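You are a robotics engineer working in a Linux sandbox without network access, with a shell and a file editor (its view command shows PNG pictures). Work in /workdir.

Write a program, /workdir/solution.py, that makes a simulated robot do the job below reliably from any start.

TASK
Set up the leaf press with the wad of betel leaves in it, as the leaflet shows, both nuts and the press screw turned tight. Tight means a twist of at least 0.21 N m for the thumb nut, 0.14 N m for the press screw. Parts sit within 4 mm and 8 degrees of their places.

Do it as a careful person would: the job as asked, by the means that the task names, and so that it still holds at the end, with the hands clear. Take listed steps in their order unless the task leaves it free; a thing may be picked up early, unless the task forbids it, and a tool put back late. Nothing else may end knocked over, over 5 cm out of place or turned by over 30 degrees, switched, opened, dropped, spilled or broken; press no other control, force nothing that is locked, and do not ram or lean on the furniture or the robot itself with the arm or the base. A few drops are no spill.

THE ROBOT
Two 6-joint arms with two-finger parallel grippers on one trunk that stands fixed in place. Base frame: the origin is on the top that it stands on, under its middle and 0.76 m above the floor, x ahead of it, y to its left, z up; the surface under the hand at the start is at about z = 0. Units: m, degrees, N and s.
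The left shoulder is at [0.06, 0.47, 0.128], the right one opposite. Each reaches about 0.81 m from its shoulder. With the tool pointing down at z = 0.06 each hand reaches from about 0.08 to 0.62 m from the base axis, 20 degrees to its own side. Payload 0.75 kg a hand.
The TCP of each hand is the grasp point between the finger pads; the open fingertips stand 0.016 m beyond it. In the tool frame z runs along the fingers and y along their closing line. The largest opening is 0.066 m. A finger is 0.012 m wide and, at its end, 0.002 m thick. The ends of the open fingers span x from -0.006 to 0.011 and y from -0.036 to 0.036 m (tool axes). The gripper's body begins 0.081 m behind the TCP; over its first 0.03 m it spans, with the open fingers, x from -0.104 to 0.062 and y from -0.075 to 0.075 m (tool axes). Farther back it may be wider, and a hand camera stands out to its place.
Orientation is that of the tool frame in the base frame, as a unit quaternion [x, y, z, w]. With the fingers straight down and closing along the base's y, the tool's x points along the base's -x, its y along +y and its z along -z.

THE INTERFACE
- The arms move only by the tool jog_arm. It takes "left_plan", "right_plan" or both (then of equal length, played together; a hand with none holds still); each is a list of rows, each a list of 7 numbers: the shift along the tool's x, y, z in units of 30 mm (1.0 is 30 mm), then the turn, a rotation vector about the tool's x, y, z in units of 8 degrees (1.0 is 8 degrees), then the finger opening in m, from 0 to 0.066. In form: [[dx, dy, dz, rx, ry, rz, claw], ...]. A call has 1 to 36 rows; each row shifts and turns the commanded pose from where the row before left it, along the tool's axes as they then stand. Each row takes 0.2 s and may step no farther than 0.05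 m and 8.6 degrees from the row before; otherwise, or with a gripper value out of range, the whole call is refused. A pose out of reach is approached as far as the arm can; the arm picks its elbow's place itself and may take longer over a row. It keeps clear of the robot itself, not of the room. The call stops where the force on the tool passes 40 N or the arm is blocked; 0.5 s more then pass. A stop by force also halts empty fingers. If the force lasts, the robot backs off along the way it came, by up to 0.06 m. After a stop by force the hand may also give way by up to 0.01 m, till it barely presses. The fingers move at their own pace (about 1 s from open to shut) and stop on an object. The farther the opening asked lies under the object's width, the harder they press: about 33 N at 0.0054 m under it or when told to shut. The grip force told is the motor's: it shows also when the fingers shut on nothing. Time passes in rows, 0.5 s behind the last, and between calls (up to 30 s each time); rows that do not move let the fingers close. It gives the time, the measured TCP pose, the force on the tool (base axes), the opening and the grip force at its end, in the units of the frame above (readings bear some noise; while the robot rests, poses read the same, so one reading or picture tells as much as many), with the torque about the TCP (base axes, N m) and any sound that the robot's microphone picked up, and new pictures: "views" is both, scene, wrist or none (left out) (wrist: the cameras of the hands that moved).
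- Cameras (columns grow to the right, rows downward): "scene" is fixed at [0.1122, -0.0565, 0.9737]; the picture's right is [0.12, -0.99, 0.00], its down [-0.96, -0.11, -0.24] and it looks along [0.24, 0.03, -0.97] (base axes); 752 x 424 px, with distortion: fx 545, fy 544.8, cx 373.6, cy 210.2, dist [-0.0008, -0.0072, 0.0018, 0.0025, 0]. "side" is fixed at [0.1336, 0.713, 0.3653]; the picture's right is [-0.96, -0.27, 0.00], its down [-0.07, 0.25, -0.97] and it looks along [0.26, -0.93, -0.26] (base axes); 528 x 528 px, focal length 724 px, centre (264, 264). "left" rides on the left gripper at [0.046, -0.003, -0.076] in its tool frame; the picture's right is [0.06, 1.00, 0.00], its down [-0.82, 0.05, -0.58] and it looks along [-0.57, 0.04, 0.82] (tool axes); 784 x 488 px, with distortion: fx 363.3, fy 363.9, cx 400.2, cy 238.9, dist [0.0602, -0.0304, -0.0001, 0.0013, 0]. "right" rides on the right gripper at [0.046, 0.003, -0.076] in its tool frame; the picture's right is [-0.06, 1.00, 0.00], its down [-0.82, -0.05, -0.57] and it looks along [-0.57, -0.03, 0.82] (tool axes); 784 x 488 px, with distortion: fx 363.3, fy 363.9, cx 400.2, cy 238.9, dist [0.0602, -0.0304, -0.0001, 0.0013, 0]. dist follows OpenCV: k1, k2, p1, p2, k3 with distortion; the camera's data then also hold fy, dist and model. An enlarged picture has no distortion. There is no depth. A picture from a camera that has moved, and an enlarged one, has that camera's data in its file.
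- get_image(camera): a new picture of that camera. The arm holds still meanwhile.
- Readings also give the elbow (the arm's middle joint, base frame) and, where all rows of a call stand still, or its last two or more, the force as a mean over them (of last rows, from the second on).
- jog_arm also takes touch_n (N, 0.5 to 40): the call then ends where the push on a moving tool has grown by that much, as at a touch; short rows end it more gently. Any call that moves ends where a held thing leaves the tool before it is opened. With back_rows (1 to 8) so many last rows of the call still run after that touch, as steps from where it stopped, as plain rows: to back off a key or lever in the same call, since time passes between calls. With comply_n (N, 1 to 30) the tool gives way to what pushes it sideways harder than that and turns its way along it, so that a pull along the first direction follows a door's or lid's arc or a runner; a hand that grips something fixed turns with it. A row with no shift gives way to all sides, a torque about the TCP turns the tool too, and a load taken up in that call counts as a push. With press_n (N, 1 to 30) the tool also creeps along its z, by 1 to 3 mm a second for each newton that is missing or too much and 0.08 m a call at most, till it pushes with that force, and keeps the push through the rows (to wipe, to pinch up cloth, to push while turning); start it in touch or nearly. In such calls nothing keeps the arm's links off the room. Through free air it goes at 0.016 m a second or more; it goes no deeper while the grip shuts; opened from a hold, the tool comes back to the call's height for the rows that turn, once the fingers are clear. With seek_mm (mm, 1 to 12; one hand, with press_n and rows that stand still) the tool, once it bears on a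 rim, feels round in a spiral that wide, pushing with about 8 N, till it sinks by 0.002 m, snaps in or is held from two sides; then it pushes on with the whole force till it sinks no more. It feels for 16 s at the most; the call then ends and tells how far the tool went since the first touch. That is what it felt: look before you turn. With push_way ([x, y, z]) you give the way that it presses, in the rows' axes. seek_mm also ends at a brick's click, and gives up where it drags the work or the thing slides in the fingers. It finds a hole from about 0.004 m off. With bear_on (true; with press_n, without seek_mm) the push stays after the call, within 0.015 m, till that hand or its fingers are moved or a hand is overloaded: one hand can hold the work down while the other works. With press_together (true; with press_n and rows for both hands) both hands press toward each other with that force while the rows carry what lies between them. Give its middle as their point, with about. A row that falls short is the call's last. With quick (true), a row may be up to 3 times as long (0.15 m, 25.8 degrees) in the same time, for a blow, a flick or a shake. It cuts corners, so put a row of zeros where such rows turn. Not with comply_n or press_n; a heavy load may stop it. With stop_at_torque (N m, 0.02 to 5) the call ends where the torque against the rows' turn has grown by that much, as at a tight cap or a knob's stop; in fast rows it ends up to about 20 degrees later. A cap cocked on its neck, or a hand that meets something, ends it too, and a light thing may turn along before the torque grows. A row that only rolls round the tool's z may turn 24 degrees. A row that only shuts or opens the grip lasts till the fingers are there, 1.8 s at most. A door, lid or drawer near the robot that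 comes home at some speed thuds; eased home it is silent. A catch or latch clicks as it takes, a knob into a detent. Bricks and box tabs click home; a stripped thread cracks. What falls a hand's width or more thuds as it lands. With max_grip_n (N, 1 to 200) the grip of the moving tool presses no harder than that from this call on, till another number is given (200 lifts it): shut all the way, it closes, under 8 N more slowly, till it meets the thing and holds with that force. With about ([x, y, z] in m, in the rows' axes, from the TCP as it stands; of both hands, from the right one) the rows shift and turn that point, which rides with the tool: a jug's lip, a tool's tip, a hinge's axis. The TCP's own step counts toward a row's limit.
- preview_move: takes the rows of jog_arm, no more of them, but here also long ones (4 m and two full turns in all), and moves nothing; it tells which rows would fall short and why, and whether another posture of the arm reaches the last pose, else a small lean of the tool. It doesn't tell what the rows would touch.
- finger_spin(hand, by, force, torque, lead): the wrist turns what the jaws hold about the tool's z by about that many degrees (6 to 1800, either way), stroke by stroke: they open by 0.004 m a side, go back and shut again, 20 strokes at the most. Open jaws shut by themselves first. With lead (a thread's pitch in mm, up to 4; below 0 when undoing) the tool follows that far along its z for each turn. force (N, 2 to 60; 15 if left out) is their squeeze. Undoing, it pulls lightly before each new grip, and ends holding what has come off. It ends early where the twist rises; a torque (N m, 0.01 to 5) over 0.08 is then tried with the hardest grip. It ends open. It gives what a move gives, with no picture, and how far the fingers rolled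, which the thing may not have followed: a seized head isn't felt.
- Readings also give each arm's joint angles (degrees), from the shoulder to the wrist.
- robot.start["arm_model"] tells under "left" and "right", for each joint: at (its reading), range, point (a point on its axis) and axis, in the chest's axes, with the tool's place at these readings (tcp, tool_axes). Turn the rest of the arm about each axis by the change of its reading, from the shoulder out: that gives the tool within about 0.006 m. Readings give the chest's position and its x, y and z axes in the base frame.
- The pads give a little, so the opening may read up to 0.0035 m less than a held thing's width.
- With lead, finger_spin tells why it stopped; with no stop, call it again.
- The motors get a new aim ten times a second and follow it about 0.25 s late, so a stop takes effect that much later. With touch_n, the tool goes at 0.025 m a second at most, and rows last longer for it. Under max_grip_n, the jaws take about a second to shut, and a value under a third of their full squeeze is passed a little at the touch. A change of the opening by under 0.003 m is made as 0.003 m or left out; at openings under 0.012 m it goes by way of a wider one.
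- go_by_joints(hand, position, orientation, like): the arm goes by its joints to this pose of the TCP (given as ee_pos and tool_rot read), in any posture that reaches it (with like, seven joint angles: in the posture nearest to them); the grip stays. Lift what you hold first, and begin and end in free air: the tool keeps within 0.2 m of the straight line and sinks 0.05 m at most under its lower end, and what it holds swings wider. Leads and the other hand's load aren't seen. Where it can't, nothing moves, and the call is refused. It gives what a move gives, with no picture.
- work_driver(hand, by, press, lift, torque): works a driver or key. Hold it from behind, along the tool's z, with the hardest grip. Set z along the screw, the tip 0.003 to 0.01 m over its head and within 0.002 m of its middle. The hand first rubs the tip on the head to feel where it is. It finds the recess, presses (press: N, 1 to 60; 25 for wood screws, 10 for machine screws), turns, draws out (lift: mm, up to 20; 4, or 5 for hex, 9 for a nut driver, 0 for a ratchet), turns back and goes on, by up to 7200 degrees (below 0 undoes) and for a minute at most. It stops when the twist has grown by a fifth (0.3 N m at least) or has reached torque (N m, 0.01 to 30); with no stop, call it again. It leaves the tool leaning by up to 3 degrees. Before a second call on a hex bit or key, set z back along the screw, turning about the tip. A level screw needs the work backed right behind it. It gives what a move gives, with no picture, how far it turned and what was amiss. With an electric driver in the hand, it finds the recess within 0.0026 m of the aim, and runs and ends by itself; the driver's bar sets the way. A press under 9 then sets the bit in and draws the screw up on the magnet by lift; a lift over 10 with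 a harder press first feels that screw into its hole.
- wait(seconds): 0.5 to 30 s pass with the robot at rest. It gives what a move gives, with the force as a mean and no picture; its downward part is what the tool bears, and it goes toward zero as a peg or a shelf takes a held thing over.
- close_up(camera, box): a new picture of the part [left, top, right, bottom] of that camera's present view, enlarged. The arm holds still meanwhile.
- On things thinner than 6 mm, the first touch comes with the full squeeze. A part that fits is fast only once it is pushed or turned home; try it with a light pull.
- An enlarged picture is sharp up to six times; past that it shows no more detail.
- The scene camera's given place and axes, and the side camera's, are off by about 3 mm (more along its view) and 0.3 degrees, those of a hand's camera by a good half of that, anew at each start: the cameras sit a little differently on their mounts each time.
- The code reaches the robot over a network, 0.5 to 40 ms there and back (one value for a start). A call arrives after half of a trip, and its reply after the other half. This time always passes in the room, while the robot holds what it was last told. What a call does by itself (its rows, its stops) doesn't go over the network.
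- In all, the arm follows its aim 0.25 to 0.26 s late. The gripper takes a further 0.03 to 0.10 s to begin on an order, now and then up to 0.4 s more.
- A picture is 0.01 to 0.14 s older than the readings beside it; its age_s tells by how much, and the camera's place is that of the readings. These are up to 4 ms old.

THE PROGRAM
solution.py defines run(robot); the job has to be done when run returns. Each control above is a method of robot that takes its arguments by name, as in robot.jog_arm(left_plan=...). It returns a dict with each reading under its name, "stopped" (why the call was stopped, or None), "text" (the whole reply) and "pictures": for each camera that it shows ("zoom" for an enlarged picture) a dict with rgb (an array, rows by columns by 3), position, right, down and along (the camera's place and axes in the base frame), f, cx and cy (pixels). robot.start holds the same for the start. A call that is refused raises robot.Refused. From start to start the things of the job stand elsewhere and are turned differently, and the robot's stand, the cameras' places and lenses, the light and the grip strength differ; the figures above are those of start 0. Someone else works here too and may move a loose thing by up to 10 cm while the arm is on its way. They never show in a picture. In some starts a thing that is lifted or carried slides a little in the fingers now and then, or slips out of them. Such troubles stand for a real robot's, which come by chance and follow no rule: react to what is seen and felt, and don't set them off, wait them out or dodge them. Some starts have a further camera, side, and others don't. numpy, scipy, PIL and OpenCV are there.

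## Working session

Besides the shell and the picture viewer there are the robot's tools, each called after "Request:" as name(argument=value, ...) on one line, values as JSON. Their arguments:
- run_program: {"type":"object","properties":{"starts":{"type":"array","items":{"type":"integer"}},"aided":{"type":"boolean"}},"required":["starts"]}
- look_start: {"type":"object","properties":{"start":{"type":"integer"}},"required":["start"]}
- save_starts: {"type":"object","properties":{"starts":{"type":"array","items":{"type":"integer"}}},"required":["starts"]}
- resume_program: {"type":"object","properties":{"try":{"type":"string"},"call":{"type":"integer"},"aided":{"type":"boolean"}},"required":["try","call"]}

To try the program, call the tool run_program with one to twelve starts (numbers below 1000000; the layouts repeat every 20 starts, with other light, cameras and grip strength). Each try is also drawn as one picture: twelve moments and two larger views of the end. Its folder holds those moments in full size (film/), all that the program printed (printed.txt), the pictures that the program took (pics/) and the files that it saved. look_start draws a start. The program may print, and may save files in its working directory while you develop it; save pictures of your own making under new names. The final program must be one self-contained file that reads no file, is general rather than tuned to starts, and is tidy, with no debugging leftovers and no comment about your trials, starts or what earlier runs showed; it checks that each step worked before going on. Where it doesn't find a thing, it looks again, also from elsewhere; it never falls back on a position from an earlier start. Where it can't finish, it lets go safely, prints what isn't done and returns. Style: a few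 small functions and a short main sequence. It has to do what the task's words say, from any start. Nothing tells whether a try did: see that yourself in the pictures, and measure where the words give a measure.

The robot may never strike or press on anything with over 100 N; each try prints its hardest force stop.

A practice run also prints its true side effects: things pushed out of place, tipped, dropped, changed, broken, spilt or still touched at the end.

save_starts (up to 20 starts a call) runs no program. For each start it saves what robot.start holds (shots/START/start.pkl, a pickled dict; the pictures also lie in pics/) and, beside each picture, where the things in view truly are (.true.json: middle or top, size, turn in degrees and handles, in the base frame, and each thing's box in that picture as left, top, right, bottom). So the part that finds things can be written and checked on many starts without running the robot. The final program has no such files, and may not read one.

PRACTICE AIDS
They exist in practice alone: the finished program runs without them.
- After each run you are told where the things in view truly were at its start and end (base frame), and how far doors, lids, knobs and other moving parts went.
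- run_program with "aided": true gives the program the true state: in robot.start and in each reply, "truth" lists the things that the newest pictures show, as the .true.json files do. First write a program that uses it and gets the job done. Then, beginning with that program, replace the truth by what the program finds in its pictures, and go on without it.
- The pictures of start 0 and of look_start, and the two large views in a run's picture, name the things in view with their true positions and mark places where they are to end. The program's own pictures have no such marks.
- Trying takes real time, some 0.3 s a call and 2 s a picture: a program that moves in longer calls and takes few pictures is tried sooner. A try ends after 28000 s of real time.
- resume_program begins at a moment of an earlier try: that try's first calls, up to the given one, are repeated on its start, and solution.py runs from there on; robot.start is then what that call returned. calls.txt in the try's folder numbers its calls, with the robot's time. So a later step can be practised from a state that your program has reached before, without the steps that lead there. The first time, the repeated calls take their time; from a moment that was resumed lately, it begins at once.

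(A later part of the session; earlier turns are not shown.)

```bash
cd /workdir && ls -la . src exp && wc -l src/*.py && cat src/a_cam.py src/b_map.py
```

```text
.:
total 184
drwxr-xr-x 10 agent agent  4096 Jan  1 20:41 .
drwxr-xr-x 22 root  root   4096 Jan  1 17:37 ..
drwxr-xr-x  2 agent agent  4096 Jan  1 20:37 __pycache__
-rwxr-xr-x  1 agent agent   174 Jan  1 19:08 build.sh
-rw-r--r--  1 agent agent  1501 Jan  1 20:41 dev.py
drwxr-xr-x  2 agent agent  4096 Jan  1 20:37 exp
-rw-r--r--  1 agent agent   762 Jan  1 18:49 mont.py
drwxr-xr-x  2 agent agent  4096 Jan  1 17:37 pics
-rwxr-xr-x  1 agent agent    75 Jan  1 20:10 py
drwxr-xr-x 30 agent agent  4096 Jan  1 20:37 runs
drwxr-xr-x 22 agent agent  4096 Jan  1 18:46 shots
-rw-r--r--  1 agent agent 56753 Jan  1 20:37 solution.py
drwxr-xr-x  2 agent agent  4096 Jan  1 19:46 src
drwxr-xr-x  3 agent agent  4096 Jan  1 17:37 start0
-rw-r--r--  1 agent agent   713 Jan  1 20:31 t_cal1.py
-rw-r--r--  1 agent agent  2274 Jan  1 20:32 t_cal2.py
-rw-r--r--  1 agent agent  1255 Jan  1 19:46 t_det.py
-rw-r--r--  1 agent agent  1098 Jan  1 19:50 t_det2.py
-rw-r--r--  1 agent agent  1005 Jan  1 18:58 t_dim.py
-rw-r--r--  1 agent agent  3254 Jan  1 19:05 t_dim2.py
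-rw-r--r--  1 agent agent  4103 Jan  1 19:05 t_dim3.py
-rw-r--r--  1 agent agent  1310 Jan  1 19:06 t_fin.py
-rw-r--r--  1 agent agent  2566 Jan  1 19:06 t_fin2.py
-rw-r--r--  1 agent agent  1259 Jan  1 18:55 t_hy.py
-rw-r--r--  1 agent agent   983 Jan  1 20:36 t_learn.py
-rw-r--r--  1 agent agent  1361 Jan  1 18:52 t_loc.py
-rw-r--r--  1 agent agent  1082 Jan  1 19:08 t_mask.py
-rw-r--r--  1 agent agent   839 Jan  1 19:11 t_reach.py
-rw-r--r--  1 agent agent  1589 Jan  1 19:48 t_scr.py
-rw-r--r--  1 agent agent   835 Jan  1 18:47 tab.py
drwxr-xr-x  2 agent agent  4096 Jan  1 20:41 v

exp:
total 56
drwxr-xr-x  2 agent agent 4096 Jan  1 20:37 .
drwxr-xr-x 10 agent agent 4096 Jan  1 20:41 ..
-rw-r--r--  1 agent agent 1275 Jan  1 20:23 calib.py
-rw-r--r--  1 agent agent 1464 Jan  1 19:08 collect.py
-rw-r--r--  1 agent agent 1247 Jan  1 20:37 common.py
-rw-r--r--  1 agent agent 7559 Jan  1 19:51 phys.py
-rw-r--r--  1 agent agent 1227 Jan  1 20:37 phys2.py
-rw-r--r--  1 agent agent 7251 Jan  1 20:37 phys_job.py
-rw-r--r--  1 agent agent 2391 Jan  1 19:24 servo.py
-rw-r--r--  1 agent agent 2747 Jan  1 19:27 servo2.py
-rw-r--r--  1 agent agent  889 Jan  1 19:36 servo3.py
-rw-r--r--  1 agent agent  600 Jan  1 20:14 t1.py

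src:
total 80
drwxr-xr-x  2 agent agent  4096 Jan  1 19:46 .
drwxr-xr-x 10 agent agent  4096 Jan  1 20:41 ..
-rw-r--r--  1 agent agent  3463 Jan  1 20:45 a_cam.py
-rw-r--r--  1 agent agent  6438 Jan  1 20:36 b_map.py
-rw-r--r--  1 agent agent  2052 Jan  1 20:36 c_kin.py
-rw-r--r--  1 agent agent  4756 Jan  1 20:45 d_shape.py
-rw-r--r--  1 agent agent  2681 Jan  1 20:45 e_parts.py
-rw-r--r--  1 agent agent 11368 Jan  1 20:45 f_find.py
-rw-r--r--  1 agent agent  3426 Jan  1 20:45 f_fit.py
-rw-r--r--  1 agent agent  2394 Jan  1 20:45 f_room.py
-rw-r--r--  1 agent agent 10606 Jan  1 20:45 g_arm.py
-rw-r--r--  1 agent agent  8346 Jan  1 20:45 h_plan.py
  103 src/a_cam.py
  110 src/b_map.py
   40 src/c_kin.py
   83 src/d_shape.py
   41 src/e_parts.py
  186 src/f_find.py
   65 src/f_fit.py
   44 src/f_room.py
  211 src/g_arm.py
  165 src/h_plan.py
 1048 total
import copy

import numpy as np
import cv2
from scipy.optimize import least_squares
from scipy.spatial.transform import Rotation

UP = np.array([0.0, 0.0, 1.0])


def unit(v):
    v = np.asarray(v, float)
    return v / np.linalg.norm(v, axis=-1, keepdims=True)


def rot(v):
    return cv2.Rodrigues(np.asarray(v, float))[0]


def rotvec(R):
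    return Rotation.from_matrix(R).as_rotvec()


def pose(R=None, p=(0, 0, 0)):
    T = np.eye(4)
    T[:3, :3] = np.eye(3) if R is None else R
    T[:3, 3] = p
    return T


def inv(T):
    return pose(T[:3, :3].T, -T[:3, :3].T @ T[:3, 3])


def apply(T, P):
    return np.asarray(P) @ T[:3, :3].T + T[:3, 3]


def nudge(T, x):
    return pose(rot(x[3:6]) @ T[:3, :3], T[:3, 3] + x[:3])


def blur(img, sigma):
    return cv2.GaussianBlur(img, (0, 0), sigma)


def disc(r):
    return cv2.getStructuringElement(cv2.MORPH_ELLIPSE, (2 * r + 1, 2 * r + 1))


def grey_of(rgb):
    """The colour that a grey of middle brightness has in this picture."""
    c = np.log(blur(rgb.astype(np.float32), 1.5)[::4, ::4].reshape(-1, 3) + 8)
    c = c[c[:, 1] > np.percentile(c[:, 1], 35)]
    tint = c - c[:, 1:2]
    middle = np.median(tint, axis=0)
    for width in (0.15, 0.1, 0.07, 0.07):
        middle = np.average(tint, axis=0, weights=np.exp(-0.5 * ((tint - middle) ** 2).sum(axis=1) / width ** 2) + 1e-9)
    return np.exp(middle + np.percentile(c[:, 1], 35))


class View:
    """A picture without distortion, and the camera's pose T."""

    def __init__(self, pic, white=None):
        self.K = np.array([[pic["f"], 0, pic["cx"]], [0, pic.get("fy", pic["f"]), pic["cy"]], [0, 0, 1.0]])
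        self.rgb = np.ascontiguousarray(pic["rgb"])
        self.free = np.full(self.rgb.shape[:2], 255, np.uint8)
        if "dist" in pic:
            self.rgb, self.free = (cv2.undistort(a, self.K, np.asarray(pic["dist"], float)) for a in (self.rgb, self.free))
        self.free = cv2.erode(self.free, disc(3), borderValue=0)
        axes = np.array([pic["right"], pic["down"], pic["along"]], float).T
        self.T = self.told = pose(Rotation.from_matrix(axes).as_matrix(), pic["position"])
        self.white = grey_of(self.rgb) if white is None else white
        self.slopes = self.greens = None

    @property
    def eye(self):
        return self.T[:3, 3]

    def shows(self, point, border=0):
        uv = self.project(point)
        return bool(np.all(uv > border) and np.all(uv < np.array(self.free.shape[::-1]) - border))

    def project(self, P, T=None):
        q = apply(inv(self.T if T is None else T), P)
        return (q[..., :2] / np.maximum(q[..., 2:], 1e-3)) * self.K[[0, 1], [0, 1]] + self.K[:2, 2]

    def cover(self, P, margin, T=None):
        """Takes the convex outline of these points out of the usable part of the picture."""
        hull = cv2.convexHull(np.clip(self.project(P, T), -9000, 9000).astype(np.int32))
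        cv2.fillConvexPoly(self.free, hull, 0)
        cv2.polylines(self.free, [hull], True, 0, max(1, int(2 * margin)))

    def ortho(self, img, corner, size, step, z=0.0, T=None):
        Ti = inv(self.T if T is None else T)
        plane = np.array([[step, 0, corner[0]], [0, step, corner[1]], [0, 0, z], [0, 0, 1]])
        return cv2.warpPerspective(img, self.K @ Ti[:3] @ plane, size, flags=cv2.INTER_LINEAR | cv2.WARP_INVERSE_MAP)


def gap(A, B):
    """Shift and turn that take pose B to pose A."""
    return np.r_[A[:3, 3] - B[:3, 3], rotvec(A[:3, :3] @ B[:3, :3].T)]
def pattern(rgb, ok, fine, wide):
    """Band-passed brightness with even contrast, blind to light, colour cast and what is not ok."""
    w = ok.astype(np.float32)
    g = np.log(rgb.astype(np.float32).mean(axis=2) + 12)
    mean = lambda a, s: blur(a * w, s) / (blur(w, s) + 1e-4)
    band = (mean(g, fine) - mean(g, wide)) * w
    energy = np.sqrt(mean(band * band, 2 * wide))
    return band / (energy + 0.03), energy


def peak(score):
    """Place (column, row) and height of the highest score, between pixels; None if it lies on the border."""
    _, top, _, (u, v) = cv2.minMaxLoc(score)
    if not (0 < u < score.shape[1] - 1 and 0 < v < score.shape[0] - 1):
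        return None
    s = score[v - 1:v + 2, u - 1:u + 2].astype(float)
    g = np.array([s[1, 2] - s[1, 0], s[2, 1] - s[0, 1]]) / 2
    xy = (s[2, 2] + s[0, 0] - s[0, 2] - s[2, 0]) / 4
    H = np.array([[s[1, 0] + s[1, 2] - 2 * top, xy], [xy, s[0, 1] + s[2, 1] - 2 * top]])
    sharp = np.linalg.eigvalsh(-H)
    if sharp[0] < 0.12 * sharp[1] or sharp[1] <= 0:
        return None
    return np.array([u, v]) - np.clip(np.linalg.solve(H, g), -1, 1), top


class Cloth:
    """The table top as the scene camera shows it; a hand camera finds its true pose on this pattern."""
    CORNER, SIZE, STEP = (-0.06, -0.56), (780, 1120), 0.001

    def __init__(self, views):
        total, weight = 0, 1e-6
        for view in views:
            w = (cv2.erode(self.flat(view, view.free), disc(1)) == 255) * view.K[0, 0] ** 6
            total, weight = total + self.flat(view, view.rgb) * w[..., None], weight + w
        self.rgb = (total / weight[..., None]).astype(np.uint8)
        self.ok = weight > 1
        self.hide(self.plain())

    def plain(self):
        """Where large things without the pattern lie: boards, plates, the leaflet, the arms."""
        rough = pattern(self.rgb, self.ok, 0.8, 2)[1]
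        calm = cv2.morphologyEx((rough < 0.3 * np.median(rough[self.ok])).astype(np.uint8), cv2.MORPH_OPEN, disc(2))
        mask = np.zeros_like(calm)
        for outline in cv2.findContours(calm, cv2.RETR_EXTERNAL, cv2.CHAIN_APPROX_SIMPLE)[0]:
            if cv2.contourArea(outline) > 500:
                cv2.drawContours(mask, [outline], -1, 1, -1)
        return cv2.dilate(cv2.morphologyEx(mask, cv2.MORPH_CLOSE, disc(20)), disc(10)) > 0

    def flat(self, view, img, z=0.0):
        return view.ortho(img, self.CORNER, self.SIZE, self.STEP, z)

    def hide(self, mask):
        self.ok &= ~mask
        small = cv2.resize(self.rgb, None, fx=0.5, fy=0.5, interpolation=cv2.INTER_AREA)
        self.layers = {1: (pattern(self.rgb, self.ok, 1.0, 4)[0], self.ok),
                       2: (pattern(small, self.ok[::2, ::2], 1.0, 6)[0], self.ok[::2, ::2])}

    def matches(self, view, T, level, half, reach, least):
        """Pairs of a point on the table and the pixel that shows it."""
        ref, ref_ok = self.layers[level]
        step = self.STEP * level
        corner = np.array(self.CORNER) + (level - 1) * self.STEP / 2
        soft = blur(view.rgb, max(0.3, 0.4 * step * view.K[0, 0] / T[2, 3] * 0.8))
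        img = view.ortho(soft, corner, ref.shape[::-1], step, T=T)
        ok = view.ortho(view.free, corner, ref.shape[::-1], step, T=T) == 255
        v, u = np.mgrid[:ref.shape[0], :ref.shape[1]]
        dx, dy = corner[0] + u * step - T[0, 3], corner[1] + v * step - T[1, 3]
        ok &= (np.hypot(dx, dy) < 2.2 * T[2, 3]) & (dx * T[0, 2] + dy * T[1, 2] > T[2, 3] * T[2, 2])
        cur, energy = pattern(img, ok, 1.0, 2 + 2 * level)
        full = cv2.blur((ok & ref_ok if reach < 8 else ok).astype(np.float32), (2 * half + 1,) * 2) > (0.97 if level == 1 else 0.75)
        use = full & (energy > 0.035)
        gap = max(half // 2, int(np.sqrt(use.sum() / 260)))
        m, points, pixels = half + reach, [], []
        for r, c in zip(*np.nonzero(use & (u % gap == 0) & (v % gap == 0))):
            if m <= r < ref.shape[0] - m and m <= c < ref.shape[1] - m:
                found = peak(cv2.matchTemplate(ref[r - m:r + m + 1, c - m:c + m + 1],
                                               cur[r - half:r + half + 1, c - half:c + half + 1], cv2.TM_CCOEFF_NORMED))
                if found and found[1] > least:
                    points.append([*(corner + (found[0] - reach + (c, r)) * step), 0])
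                    pixels.append([*(corner + np.array([c, r]) * step), 0])
        return np.reshape(points, (-1, 3)), view.project(np.reshape(pixels, (-1, 3)), T)

    def turn_to_fit(self, view, guess):
        """Pairs of points and pixels that agree on one turn of the camera, from a guess that may be some degrees off."""
        P, uv = self.matches(view, guess, 2, 10, int(np.clip(120 * guess[2, 3], 16, 32)), 0.45)
        rays = unit(np.c_[(uv - view.K[:2, 2]) / view.K[[0, 1], [0, 1]], np.ones(len(uv))]) @ guess[:3, :3].T
        aims, best = unit(P - guess[:3, 3]), []
        for pair in np.random.default_rng(0).integers(len(P), size=(150, 2)) if len(P) else ():
            if rays[pair[0]] @ rays[pair[1]] < 0.995:
                turn = Rotation.align_vectors(aims[pair], rays[pair])[0]
                agree = np.flatnonzero(np.linalg.norm(turn.apply(rays) - aims, axis=1) < 0.025)
                if len(agree) > len(best) and turn.magnitude() < 0.25:
                    best = agree
        return P[best], uv[best]

    def locate(self, view, guess, rough):
        """The camera's true pose, its covariance and the number of spots that bear it out; None if lost."""
        stages = [(0.002, 2, 8, 6), (0.001, 1, 11, 4)] * rough + [(0.0005, 1, 11, 3), (0.0002, 0, 0, 0)]
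        x, (P, uv) = np.zeros(6), self.turn_to_fit(view, guess) if rough else self.matches(view, guess, 1, 11, 6, 0.6)
        for noise, level, half, reach in stages:
            if len(P) < 6:
                return None
            scale = view.K[0, 0] * noise / np.linalg.norm(P - guess[:3, 3], axis=1)[:, None]
            miss = lambda x: np.r_[((view.project(P, nudge(guess, x)) - uv) / scale).ravel(), x[:3] / 0.012, x[3:] / 0.15]
            result = least_squares(miss, x, loss="cauchy", x_scale=0.01)
            x = result.x
            if level:
                P, uv = self.matches(view, nudge(guess, x), level, half, reach, 0.6)
        good = (np.linalg.norm(result.fun[:-6].reshape(-1, 2), axis=1) < 2.5).sum()
        return (nudge(guess, x), 9 * np.linalg.inv(result.jac.T @ result.jac), good) if good >= 10 else None
```

```bash
cd /workdir && cat src/c_kin.py src/d_shape.py src/e_parts.py
```

```text
def turn_z(a):
    return np.array([[np.cos(a), -np.sin(a), 0], [np.sin(a), np.cos(a), 0], [0, 0, 1]])


def turn_y(a):
    return np.array([[np.cos(a), 0, np.sin(a)], [0, 1, 0], [-np.sin(a), 0, np.cos(a)]])


class Linkage:
    """The arm's kinematics in radians, with the elbow up and the wrist bent one way.
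    errors: of the six joints' zeros, of the shoulder's place and tilt, and of the hand's place on the wrist."""
    UPPER, FORE, HAND = np.array([0.0595, 0, 0.3]), 0.3, 0.1997
    KINK = np.arctan2(UPPER[0], UPPER[2])
    LIMITS = np.radians([[-170, -100, 14, -165, 12, -168], [170, 68, 170, 165, 123, 168]])

    def __init__(self, shoulder, errors=np.zeros(14)):
        self.shoulder, self.errors = shoulder, errors
        self.base = pose(rot([*errors[9:11], 0]), shoulder + errors[6:9])
        self.hand = errors[11:] + UP * self.HAND

    def forward(self, q):
        q = q + self.errors[:6]
        waist = turn_z(q[0])
        fore = waist @ turn_y(q[1] + q[2]) @ turn_z(q[3])
        R = fore @ turn_y(q[4]) @ turn_z(q[5])
        return self.base @ pose(R, waist @ turn_y(q[1]) @ self.UPPER + fore[:, 2] * self.FORE + R @ self.hand)

    def solve(self, T):
        """Joint angles for this pose; where it is too far, those of the stretched arm."""
        T = inv(self.base) @ T
        w, upper = T[:3, 3] - T[:3, :3] @ self.hand, np.linalg.norm(self.UPPER)
        bend = np.arccos(min(1, max(-1, (w @ w - upper ** 2 - self.FORE ** 2) / (2 * upper * self.FORE))))
        lean = np.arctan2(np.hypot(*w[:2]), w[2]) - np.arctan2(self.FORE * np.sin(bend), upper + self.FORE * np.cos(bend))
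        q = [np.arctan2(w[1], w[0]), lean - self.KINK, bend + self.KINK]
        M = (turn_z(q[0]) @ turn_y(q[1] + q[2])).T @ T[:3, :3]
        return np.array(q + [np.arctan2(M[1, 2], M[0, 2]), np.arctan2(np.hypot(*M[:2, 2]), M[2, 2]), np.arctan2(M[2, 1], -M[2, 0])]) - self.errors[:6]

    def spare(self, q):
        """How far each joint is from its nearer limit."""
        return np.minimum(q - self.LIMITS[0], self.LIMITS[1] - q)
class Shape:
    """Turned pieces (x of the axis, outline of (radius, z) points) and boxes (lowest corner, highest corner), in mm.
    From the height dark on, edges show only against the background."""

    def __init__(self, turned, boxes=(), dark=1000):
        self.dark = dark / 1000
        self.turned = [(x / 1000, np.array(outline, float) / 1000) for x, outline in turned]
        self.boxes = np.array(boxes, float).reshape(-1, 2, 3) / 1000
        self.tables = []
        for _, outline in self.turned:
            table = np.zeros((1200, 200), np.uint8)
            cv2.fillPoly(table, [np.round((outline + (0, 0.1)) * 4000).astype(np.int32)], 1)
            self.tables.append(cv2.erode(table, disc(1)) > 0)
        self.skin, self.pieces = np.vstack(self.surfaces(0.001)), self.surfaces(0.006)
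        self.points = np.vstack(self.pieces)
        self.middle = UP * self.points[:, 2].max() / 2

    def surfaces(self, spacing):
        """Points all over each piece."""
        pieces = []
        for x, outline in self.turned:
            a = np.linspace(0, 2 * np.pi, 8 + int(2 * np.pi * outline[:, 0].max() / spacing))
            r, z = np.vstack([outline[:1]] + [between(p, q, spacing) for p, q in zip(outline, outline[1:])]).T
            pieces.append(np.c_[x + np.outer(r, np.cos(a)).ravel(), np.outer(r, np.sin(a)).ravel(), np.repeat(z, len(a))])
        return pieces + [frustum((*lo[:2], *hi[:2], lo[2]), (*lo[:2], *hi[:2], hi[2]), spacing) for lo, hi in self.boxes]

    def inside(self, P):
        row = np.clip((P[..., 2] + 0.1) * 4000 + 0.5, 0, 1199).astype(int)
        hit = np.zeros(P.shape[:-1], bool)
        for (x, _), table in zip(self.turned, self.tables):
            hit |= table[row, np.minimum(np.hypot(P[..., 0] - x, P[..., 1]) * 4000 + 0.5, 199).astype(int)]
        for lo, hi in self.boxes:
            hit |= ((P > lo + 3e-4) & (P < hi - 3e-4)).all(axis=-1)
        return hit

    def hides(self, P, eye, reach=0.09):
        steps = 0.0008 + reach * np.linspace(0, 1, 48) ** 1.6
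        return self.inside(P[:, None] + unit(eye - P)[:, None] * steps[:, None]).any(axis=1)

    def edges(self, eye, spacing):
        """Points on the edges and outlines that the eye sees, and their tangents."""
        points, tangents, lines = [], [], []
        for x, outline in self.turned:
            to_eye = eye - (x, 0, 0)
            for i in np.flatnonzero(outline[:, 0] > 0):
                r, z = outline[i]
                a = np.linspace(0, 2 * np.pi, max(12, int(2 * np.pi * r / spacing)), endpoint=False)
                if z >= self.dark and r > 0.01:
                    out = to_eye[0] * np.cos(a) + to_eye[1] * np.sin(a) - r
                    before, after = (dz * out > dr * (to_eye[2] - z) for dr, dz in np.diff(outline[i - 1:i + 2], axis=0))
                    a = a[before != after]
                points.append(np.c_[x + r * np.cos(a), r * np.sin(a), z + 0 * a])
                tangents.append(np.c_[-np.sin(a), np.cos(a), 0 * a])
            for (r0, z0), (r1, z1) in zip(outline, outline[1:]):
                if z1 - z0 > 0.003 and r0 > 0:
                    c = (r0 + (r1 - r0) * (to_eye[2] - z0) / (z1 - z0)) / (np.hypot(*to_eye[:2]) + 1e-9)
                    for a in np.arctan2(to_eye[1], to_eye[0]) + np.arccos(np.clip(c, -1, 1)) * np.array([1, -1] if abs(c) < 1 else []):
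                        lines.append([(x + r * np.cos(a), r * np.sin(a), z) for r, z in ((r0, z0), (r1, z1))])
        for (x0, y0, z0), (x1, y1, z1) in self.boxes:
            ring = [(x1, y1), (x0, y1), (x0, y0), (x1, y0), (x1, y1)]
            for a, b in zip(ring, ring[1:]):
                lines += [[(*a, z0), (*b, z0)], [(*a, z1), (*b, z1)], [(*a, z0), (*a, z1)]]
        for a, b in np.array(lines):
            n = max(1, int(np.linalg.norm(b - a) / spacing))
            points.append(a + (b - a) * ((np.arange(n) + 0.5) / n)[:, None])
            tangents.append(np.tile(unit(b - a), (n, 1)))
        points, tangents = np.vstack(points), np.vstack(tangents)
        seen = ~self.hides(points, eye)
        return points[seen], tangents[seen]


def between(a, b, spacing):
    a, b = np.asarray(a, float), np.asarray(b, float)
    return np.linspace(a, b, 2 + int(np.abs(b - a).max() / spacing))


def frustum(first, last, spacing):
    """Points on the body between two level rectangles, each given as (x0, y0, x1, y1, z)."""
    points, layers = [], between(first, last, spacing)
    for i, (x0, y0, x1, y1, z) in enumerate(layers):
        grid = np.stack(np.meshgrid(between(x0, x1, spacing), between(y0, y1, spacing), z), axis=-1)[:, :, 0]
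        points += [grid.reshape(-1, 3)] if i in (0, len(layers) - 1) else [grid[0], grid[-1], grid[:, 0], grid[:, -1]]
    return np.vstack(points)
POST_X = 62.0
BOARD = ((-160, -52.5, 0), (160, 52.5, 8))
POST = [(0, 14), (7.2, 14), (7.2, 118), (4, 118), (4, 141.7), (2.8, 143), (0, 143)]
SHAPES = {
    "blue board": Shape([], [BOARD]),
    "teal board": Shape([(75, [(13, 8), (13, 34), (6.5, 34)])], [BOARD] + [((x - 4, -48, 8), (x + 4, -8, 18)) for x in (-30, -110)]),
    "frame": Shape([(0, [(34, 14), (34, 19.8), (30.7, 19.8), (30.4, 14)]), (POST_X, POST), (-POST_X, POST)], [((-85, -48, 0.5), (85, 48, 13.2))]),
    "beaker": Shape([(0, [(0, 0), (27.5, 0), (29, 1.5), (29, 52), (27.3, 51.2), (27.3, 2), (0, 2)])]),
    "basket": Shape([(0, [(0, 0), (22, 0), (24.3, 3), (24.3, 30), (31, 30), (31, 33), (24.3, 33), (24.3, 49), (22.1, 47), (22.1, 2), (0, 2)])]),
    "wad": Shape([(0, [(0, 0), (14.6, 0), (15.6, 4), (15.6, 12), (14.8, 17.7), (0, 17.7)])], dark=0),
    "piston": Shape([(0, [(0, 0), (19, 0), (20.4, 1), (20.4, 8.8), (8, 12), (8, 44.3), (0, 44.3)])]),
    "crossbar": Shape([(0, [(12, 11), (12, 14), (7.6, 14)]), (POST_X, [(4.8, 11)]), (-POST_X, [(4.8, 11)])], [((-80, -15, 0), (80, 15, 11))]),
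    "nut": Shape([(0, [(4.2, 0), (8, 0), (8, 4.6), (13.6, 4.6), (13.1, 14), (4.2, 14)])]),
    "screw": Shape([(0, [(0, 0), (4, 0), (5.8, 3.5), (5.8, 24), (11, 24), (11, 28), (6, 28), (6, 46), (17, 46), (20.6, 48.8), (20.6, 59.2),
                         (17, 62), (0, 62)])], dark=46),
}


class Fingers:
    """The outlines of the two finger ends in the tool frame."""
    LINES = np.array([[(7.5, 0, 16.9), (-0.7, 0, 16.9)], [(-1.7, 0, 16.9), (-16.7, 4.1, -25)], [(8.5, 4.2, 14), (14.6, 15.8, -15)]]) / 1000
    WEDGE = np.array([(-1.7, 0, 17), (8.5, 0, 17), (8.5, 3, 17), (-21, 5, -36), (19, 5, -36), (19, 24, -36), (-21, 24, -36)]) / 1000
    ROOT = np.array([(x, y, z) for x in (-22, 30) for y in (5, 26) for z in (-42, -66)]) / 1000

    def __init__(self, opening):
        self.both = lambda P: [(P + (0, opening / 2, 0)) * (1, side, 1) for side in (1, -1)]

    def edges(self, eye, spacing):
        lines = np.vstack(self.both(self.LINES))
        a, b = np.repeat(lines, 14, axis=0).transpose(1, 0, 2)
        return a + (b - a) * np.tile(np.linspace(0.1, 1, 14), len(lines))[:, None], unit(b - a)


FINGER = np.vstack([frustum((-3, 0, 9.5, 3, 17), (-21, 5, 19, 24, -36), 4), frustum((-21, 5, 19, 24, -36), (-22, 5, 30, 26, -75), 8)]) / 1000
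BODY = np.vstack([frustum((x0, -y, x1, y, z0), (x0, -y, x1, y, z1), 9) for x0, x1, y, z0, z1 in
                  ((-25, 25, 75, -75, -112), (25, 64, 14, -74, -102), (-106, -25, 35, -105, -145), (-38, 38, 42, -112, -240))]) / 1000


def hand_points(opening):
    finger = FINGER + (0, opening / 2, 0)
    return np.vstack([finger, finger * (1, -1, 1), BODY])
```

```bash
cd /workdir && cat src/f_fit.py src/f_find.py src/f_room.py
```

```text
def sample(img, uv):
    uv = uv.astype(np.float32)
    return cv2.remap(img, uv[..., 0], uv[..., 1], cv2.INTER_LINEAR)


def slopes(view):
    if view.slopes is None:
        img = blur(view.rgb.astype(np.float32), 0.8)
        level = blur(img.mean(axis=2), 3)[..., None] + 25
        view.slopes = [cv2.Scharr(img, cv2.CV_32F, *way) / (32 * level) for way in ((1, 0), (0, 1))]
    return view.slopes


def edge_marks(view, shape, T, width, others):
    """Per model edge point: how it moves across the edge with the pose, and the picture's edges near it."""
    eye = view.eye
    pixel = np.linalg.norm(T[:3, 3] - eye) / view.K[0, 0]
    P, tangent = shape.edges(apply(inv(T), eye), max(3 * pixel, 0.0015, width / 2))
    P, tangent = apply(T, P), tangent @ T[:3, :3].T
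    uv = view.project(P)
    keep = sample(view.free, uv[None])[0] == 255
    for other, place in others:
        keep &= ~other.hides(apply(inv(place), P), apply(inv(place), eye), 0.16)
    if keep.sum() < 6:
        return None
    P, tangent, uv = P[keep], tangent[keep], uv[keep]
    along = unit(view.project(P + 1e-4 * tangent) - uv + 1e-12)
    normal = along[:, ::-1] * (1, -1)
    G = np.stack([((view.project(P + 1e-5 * e) - uv) * normal).sum(axis=1) * 1e5 for e in np.eye(3)], axis=1)
    sigma = max(width / pixel, 0.9)
    t = np.arange(-np.ceil(2.5 * sigma) - 1, np.ceil(2.5 * sigma) + 2)
    spots = uv[:, None] + normal[:, None] * t[:, None]
    gx, gy = (sum(sample(g, spots + k * along[:, None]) for k in (-1.2, 0, 1.2)) / 3 for g in slopes(view))
    across, aside = (np.linalg.norm(gx * n[:, None, :1] + gy * n[:, None, 1:], axis=2) for n in (normal, along))
    a, b, c = across[:, :-2], across[:, 1:-1], across[:, 2:]
    strength = b ** 2 / (b ** 2 + 6 * aside[:, 1:-1] ** 2 + 0.045 ** 2) * ((b >= a) & (b > c))
    strength *= sample(view.free, spots[:, 1:-1]) == 255
    offset = t[1:-1] + np.clip(0.5 * (c - a) / (2 * b - a - c + 1e-9), -0.5, 0.5)
    return np.c_[G, np.cross(P - T[:3, 3], G)], offset, strength, sigma, keep.mean(), uv


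def fit(shape, T, views, spread, widths=(0.002, 0.001, 0.0005, 0.0003), others=(), about=None):
    """Lays the shape's edges on the pictures' edges. spread: how far each of the six pose values may be off.
    Gives the pose, the share of the edges that were found, and the share that was in sight."""
    about, stiff = T if about is None else about, np.diag(1 / np.square(spread))
    found = sight = 0.0
    views = [view for view in views if view.shows(T[:3, 3], -0.3 * view.free.shape[0])]
    for width in widths:
        marks = [m for m in (edge_marks(view, shape, T, width, others) for view in views) if m]
        if not marks:
            return T, 0.0, 0.0
        x, away = np.zeros(6), gap(T, about)
        for _ in range(5):
            H, g, hits = stiff.copy(), -stiff @ (away + x), []
            for J, offset, strength, sigma, *_ in marks:
                miss = offset - (J @ x)[:, None]
                w = strength * np.exp(-0.5 * (miss / sigma) ** 2)
                weight = 1 / (w.sum(axis=1) + 0.15) / (2.5 * sigma) ** 2
                H += J.T @ (J * (w.sum(axis=1) * weight)[:, None])
                g += J.T @ ((w * miss).sum(axis=1) * weight)
                hits.append(w.max(axis=1))
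            x += np.linalg.solve(H, g)
        T = nudge(T, x)
        found, sight = np.concatenate(hits).mean(), max(m[4] for m in marks)
    return T, found, sight
def above(x, low, high):
    return np.clip((x - low) / (high - low), 0, 1)


def colour_share(rgb, white, colour):
    """How well each pixel has the named colour, from 0 to 1."""
    c = np.log((rgb.astype(np.float32) + 8) / white.astype(np.float32))
    red, blue, light = c[..., 0] - c[..., 1], c[..., 2] - c[..., 1], c.mean(axis=-1)
    plain = lambda: above(np.hypot(red, blue), 0.35, 0.18)
    return {
        "blue": lambda: above(blue, 0.08, 0.18) * above(blue - red, 0.25, 0.4),
        "teal": lambda: above(red, -0.15, -0.28) * above(abs(blue), 0.25, 0.15),
        "red": lambda: above(red, 0.15, 0.35) * above(red + 2 * blue, -0.4, -0.1),
        "green": lambda: above(red, -0.05, -0.15) * above(blue, -0.08, -0.2),
        "brass": lambda: np.maximum(above(blue, -0.12, -0.3) * above(abs(red - 0.1), 0.35, 0.22), 0.8 * above(rgb[..., :2].min(axis=-1), 225, 245)),
        "white": lambda: plain() * above(light, -0.2, 0.3),
        "black": lambda: above(np.hypot(red, blue), 0.45, 0.25) * above(light, -0.3, -1.0),
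        "steel": plain,
    }[colour]()


def greens(view):
    """The same view, showing only how green each pixel is."""
    if view.greens is None:
        c = np.log((blur(view.rgb.astype(np.float32), 0.7) + 8) / view.white)
        share = above(c[..., 0] - c[..., 1], 0.05, -0.05) * above(c[..., 2] - c[..., 1], 0.06, -0.1)
        view.greens = copy.copy(view)
        view.greens.rgb, view.greens.slopes = np.dstack([share * 120 + 60] * 3).astype(np.uint8), None
    return view.greens


# kind: a circle on the part (radius, height on it), the tilts it may stand at, the angles it may have fallen by,
# and its colours, each between two heights on it
LOOKS = {
    "frame": (0.0325, 0.0198, (), (), [("red", 0, 0.0135)]),
    "crossbar": (0.010, 0.014, (), (90, 180), [("red", 0, 0.0111)]),
    "basket": (0.0232, 0.049, (17,), (76, 180), [("steel", 0, 1)]),
    "beaker": (0.0282, 0.052, (13,), (90, 180), [("steel", 0, 1)]),
    "piston": (0.0204, 0.0088, (17,), (109,), [("white", 0, 1)]),
    "wad": (0.0153, 0.0177, (), (90,), [("green", 0, 1)]),
    "screw": (0.019, 0.046, (), (90,), [("black", 0.046, 1), ("steel", 0, 0.045)]),
    "nut": (0.0133, 0.014, (15, 45), (90, 180), [("brass", 0, 1)]),
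}
AREA = (0.04, -0.47), (560, 900), 0.001
ON_TABLE = np.array([0.01, 0.01, 1e-4, 1e-4, 1e-4, 0.1])
LOOSE = np.array([0.01, 0.01, 0.005, 0.2, 0.2, 0.2])


def mosaic(views, z, area=AREA):
    """The pictures laid on the level plane at height z, the sharpest on top; and where they show it."""
    total, weight = 0, 1e-9
    for view in views:
        w = (cv2.erode(view.ortho(view.free, *area, z), disc(1)) == 255) * np.float32(view.K[0, 0] / 500) ** 6
        total, weight = total + view.ortho(view.rgb, *area, z) * w[..., None], weight + w
    return (total / weight[..., None]).astype(np.uint8), weight > 1e-6


def find_board(kind, views):
    rgb, _ = mosaic(views, 0.008)
    mask = cv2.morphologyEx((colour_share(blur(rgb, 1), views[0].white, kind.split()[0]) > 0.5).astype(np.uint8), cv2.MORPH_OPEN, disc(5))
    outlines = cv2.findContours(cv2.morphologyEx(mask, cv2.MORPH_CLOSE, disc(25)), cv2.RETR_EXTERNAL, cv2.CHAIN_APPROX_SIMPLE)[0]
    if not outlines:
        return None, 0
    corners = cv2.boxPoints(cv2.minAreaRect(max(outlines, key=cv2.contourArea))) * AREA[2] + AREA[0]
    along = max(corners[1] - corners[0], corners[2] - corners[1], key=np.linalg.norm)
    short = max(0, 0.32 - np.linalg.norm(along)) / 2
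    tries = [pose(turn_z(np.arctan2(along[1], along[0]) + half), (*(corners.mean(axis=0) + unit(along) * shift), 0))
             for half in (0, np.pi) for shift in (-short, short)]
    return max((fit(SHAPES[kind], T, views, ON_TABLE, (0.004, 0.002, 0.001))[:2] for T in tries), key=lambda t: t[1])


class Level:
    """The pictures on one level plane, to search it for flat figures: where allowed, and where they differ from those before."""
    V, U = np.mgrid[-60:61, -60:61] * AREA[2]

    def __init__(self, views, z, allowed, before=None):
        v, u = np.mgrid[:AREA[1][1], :AREA[1][0]]
        P = np.dstack([u * AREA[2] + AREA[0][0], v * AREA[2] + AREA[0][1], u * 0 + z])
        rgb, ok = mosaic(views, z)
        use = ok & allowed(P)
        if before:
            old, seen = mosaic(before, z)
            change = np.log((blur(rgb, 1.5) + 15.0) / (blur(old, 1.5) + 15.0))
            use &= (blur(abs(change - np.median(change[ok & seen], axis=0)).max(axis=2), 3) > 0.17) | ~seen
        x, y, w, h = cv2.boundingRect(cv2.dilate(use.astype(np.uint8), np.ones((121, 121), np.uint8)) if use.any() else u.astype(np.uint8))
        self.P, self.use, ok, img = (a[y:y + h, x:x + w] for a in (P, use, ok, blur(rgb.astype(np.float32), 1)))
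        gx, gy = (cv2.Scharr(img, cv2.CV_32F, *way) / (32 * (blur(img.mean(axis=2), 3)[..., None] + 25)) for way in ((1, 0), (0, 1)))
        xx, yy, xy = ((a * b).sum(axis=2) for a, b in ((gx, gx), (gy, gy), (gx, gy)))
        scale = cv2.erode(ok.astype(np.uint8), disc(4)) / (xx + yy + 0.05 ** 2)
        self.grain, self.colour = ((xx - yy) * scale, 2 * xy * scale), lambda name: colour_share(img, views[0].white, name) * ok

    @staticmethod
    def mean(img, where, factor=1):
        return cv2.filter2D(img.astype(np.float32), -1, (where * factor / where.sum()).astype(np.float32))

    def edge(self, where, normal):
        return self.mean(self.grain[0], where, np.cos(2 * normal)) + self.mean(self.grain[1], where, np.sin(2 * normal))

    def circle(self, radius, colour):
        r, share = np.hypot(self.U, self.V), self.colour(colour)
        score = self.edge(np.exp(-0.5 * ((r - radius) / 0.0015) ** 2), np.arctan2(self.V, self.U))
        if colour == "red":
            return score + 0.5 * self.mean(share, r < 1.6 * radius + 0.006)
        return score + 0.5 * self.mean(share, r < radius) - 0.2 * self.mean(share, abs(r - radius - 0.008) < 0.004)

    def lying_screw(self, yaw, black, steel):
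        along, across = self.U * np.cos(yaw) + self.V * np.sin(yaw), abs(self.V * np.cos(yaw) - self.U * np.sin(yaw))
        knob, shaft = (abs(along) < 0.007) & (across < 0.018), (abs(along + 0.033) < 0.02)
        sides = shaft * np.exp(-0.5 * ((across - 0.0058) / 0.001) ** 2)
        ends = (across < 0.018) * np.exp(-0.5 * ((abs(along) - 0.008) / 0.002) ** 2)
        return (self.edge(sides, yaw + np.pi / 2) + 0.4 * self.edge(ends, yaw) + 0.5 * self.mean(black, knob)
                + self.mean(steel, shaft & (across < 0.005)) * 0.5 - 0.3 * self.mean(steel, shaft & (abs(across - 0.012) < 0.004)))

    def peaks(self, score, count):
        rows, columns = np.nonzero((score == cv2.dilate(score, disc(7))) & self.use)
        best = np.argsort(-score[rows, columns])[:count]
        return list(zip(rows[best], columns[best]))


def resting(kind, angle, yaw, point):
    """The part tipped by angle and turned by yaw, with its middle over the point and its underside at the point's height."""
    R = turn_z(yaw) @ rot(np.radians(angle) * np.eye(3)[int(kind != "crossbar")])
    return pose(R, point - np.r_[(R @ SHAPES[kind].middle)[:2], (SHAPES[kind].points @ R[2]).min()])


def guesses(kind, views, allowed, count, before=None, fallen=False):
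    """For each of the likeliest spots in these pictures from one eye, the poses that the part may have there."""
    radius, height, tilts, falls, ((colour, _, _), *_) = LOOKS[kind]
    turns = {
        "frame": [turn_z(a) for a in np.radians(np.arange(0, 180, 10))],
        "crossbar": [turn_z(a) @ rot([b, 0, 0]) for a in np.radians(np.arange(0, 180, 7.5)) for b in (0, 0.6, -0.6)],
        "screw": [turn_y(np.pi)],
    }.get(kind, [np.eye(3)] + [rot(np.radians(a) * turn_z(b)[0]) for a in tilts for b in np.arange(6) * np.pi / 3])
    level = Level(views, {"frame": height, "crossbar": 0.026, "screw": 0.026}.get(kind, height + 0.006), allowed, before)
    found = [[pose(R, level.P[at] - R[:, 2] * height) for R in turns] for at in level.peaks(level.circle(radius, colour), count)]
    if kind == "screw":
        yaws, black, steel = np.radians(np.arange(0, 360, 10)), level.colour("black"), level.colour("steel")
        scores = np.array([level.lying_screw(yaw, black, steel) for yaw in yaws])
        for at in level.peaks(scores.max(axis=0), 2 * count):
            turns = [turn_z(yaws[scores[:, at[0], at[1]].argmax()] + a) @ turn_y(np.pi / 2) for a in (0, 0.25, -0.25)]
            found.append([pose(R, level.P[at] - R[:, 2] * back + UP * rise) for R in turns for back, rise in ((0.054, 0.003), (0.05, 0), (0.058, -0.004))])
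    elif fallen and falls:
        stances = [resting(kind, angle, yaw, UP * 0.004) for angle in falls for yaw in np.radians(np.arange(0, 360, 20))]
        for at in level.peaks(blur(level.colour(colour) * level.use, 500 * radius), count):
            ray, middles = level.P[at] - views[0].eye, [apply(T, SHAPES[kind].middle) for T in stances]
            found.append([pose(T[:3, :3], T[:3, 3] - m + level.P[at] + ray * (m - level.P[at])[2] / ray[2]) for T, m in zip(stances, middles)])
    return found


def coloured(kind, T, views, others=()):
    """The share of the part's visible surface that has its colours."""
    shape, total = SHAPES[kind], 1.0
    for colour, low, high in LOOKS[kind][-1]:
        P = shape.points[(shape.points[:, 2] >= low) & (shape.points[:, 2] <= high)]
        P, shares = P[np.linspace(0, len(P) - 1, 120).astype(int)], []
        for view in views:
            Q = apply(T, P[~shape.hides(P, apply(inv(T), view.eye))])
            if len(Q) and view.shows(T[:3, 3], -100):
                seen = sample(view.free, view.project(Q)[None])[0] == 255
                for other, place in others:
                    seen &= ~other.hides(apply(inv(place), Q), apply(inv(place), view.eye), 0.16)
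                shares += list(colour_share(sample(view.rgb, view.project(Q)[None])[0], view.white, colour)[seen])
        total *= np.mean(shares) if shares else 0
    return total


def refit(kind, T, views, spread, widths, others=()):
    """The part's pose near T, a score for how well it fits the pictures, and the share of it that is in sight.
    The wad's soft outline tells nothing of its tilt."""
    if kind == "wad":
        T, found, sight = fit(SHAPES[kind], T, views + [greens(view) for view in views], spread * (1, 1, 0.3, 0.003, 0.003, 1), widths, others)
    else:
        T, found, sight = fit(SHAPES[kind], T, views, spread, widths, others)
    return T, found * min(1, 0.5 + sight) * (0.35 + 0.65 * coloured(kind, T, views, others) if kind in LOOKS else 1), sight


def best_fit(kind, tries, views, others=(), spread=None):
    """Of these guesses, the pose that fits the pictures best, its score, and the share of it that is in sight."""
    spread = (ON_TABLE if kind == "frame" or "board" in kind else LOOSE) if spread is None else spread
    fine = np.clip(min(0.8 * np.linalg.norm(view.eye - tries[0][:3, 3]) / view.K[0, 0] for view in views), 0.0003, 0.001)
    if len(tries) > 15:
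        tries = sorted(tries, key=lambda T: -refit(kind, T, views[:1], spread, (0.003,), others)[1])[:10]
    for widths, count in (((0.003, 0.0015), 4), ((0.0015, 0.0008, fine, fine), 1)):
        results = sorted((refit(kind, T, views, spread, widths, others) for T in tries), key=lambda result: -result[1])
        tries = [T for T, _, _ in results[:count]]
    return results[0]
class Room:
    """How high things stand over each spot of the table, to keep the hand clear of them."""
    CORNER, SIZE, STEP = np.array([-0.2, -0.78]), (640, 1040), 0.0015
    MARGINS = (1, 2, 4, 8)

    def __init__(self, things, without=None):
        x, y = self.CORNER[:, None, None] + np.mgrid[:self.SIZE[0], :self.SIZE[1]] * self.STEP
        self.height = np.where((np.hypot(x, y) < 0.05) | ((x < 0) & (abs(y) < 0.05)), 1, 0).astype(np.float32)
        boards = np.vstack([thing.points for thing in things if "board" in thing.kind])
        self.far = boards[:, 0].max()
        self.height = np.maximum(self.height, np.clip((x - self.far - 0.015) * 1.5, 0, 0.28)).astype(np.float32)
        self.sides = boards[:, 1].min() - 0.015, boards[:, 1].max() + 0.015
        for thing in things:
            if thing is not without and thing.T is not None:
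                P = apply(thing.T, thing.shape.skin)
                np.maximum.at(self.height, self.cells(P), P[:, 2].astype(np.float32))
        self.wider = np.stack([cv2.dilate(self.height, disc(r)) for r in self.MARGINS], axis=-1)

    def cells(self, P):
        return tuple(np.clip(((P[:, :2] - self.CORNER) / self.STEP + 0.5).astype(int), 0, np.array(self.SIZE) - 1).T)

    def clearance(self, P, above=0.001):
        """How many of the sideways margins these points keep."""
        return int((self.wider[self.cells(P)] + above < P[:, 2:]).all(axis=0).sum())

    def risk(self, P):
        """What it costs to pass with these points."""
        room = (P[:, 2:] - self.wider[self.cells(P)]).min(axis=0)
        return (10, 1, 0.2, 0.03, 0)[(room > (-0.002, 0.002, 0.008, 0.02)).sum()] + 3 * self.trespass(P)

    def ground(self, P):
        """The lowest and the highest of what lies under these points and close around them."""
        around = np.vstack([P + (x, y, 0) for x in (-0.004, 0.004) for y in (-0.004, 0.004)])
        heights = self.height[self.cells(around)]
        return heights.min(), heights.max()

    def trespass(self, P):
        """How far the points reach, low down, past the boards' outer edges, where the other dishes stand."""
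        y = P[P[:, 2] < 0.055, 1]
        return max(0, self.sides[0] - y.min(), y.max() - self.sides[1]) if len(y) else 0

    def in_sight(self, eye, point):
        P = between(point + unit(eye - point) * 0.012, eye, 0.003)
        return self.clearance(P) > 1
```

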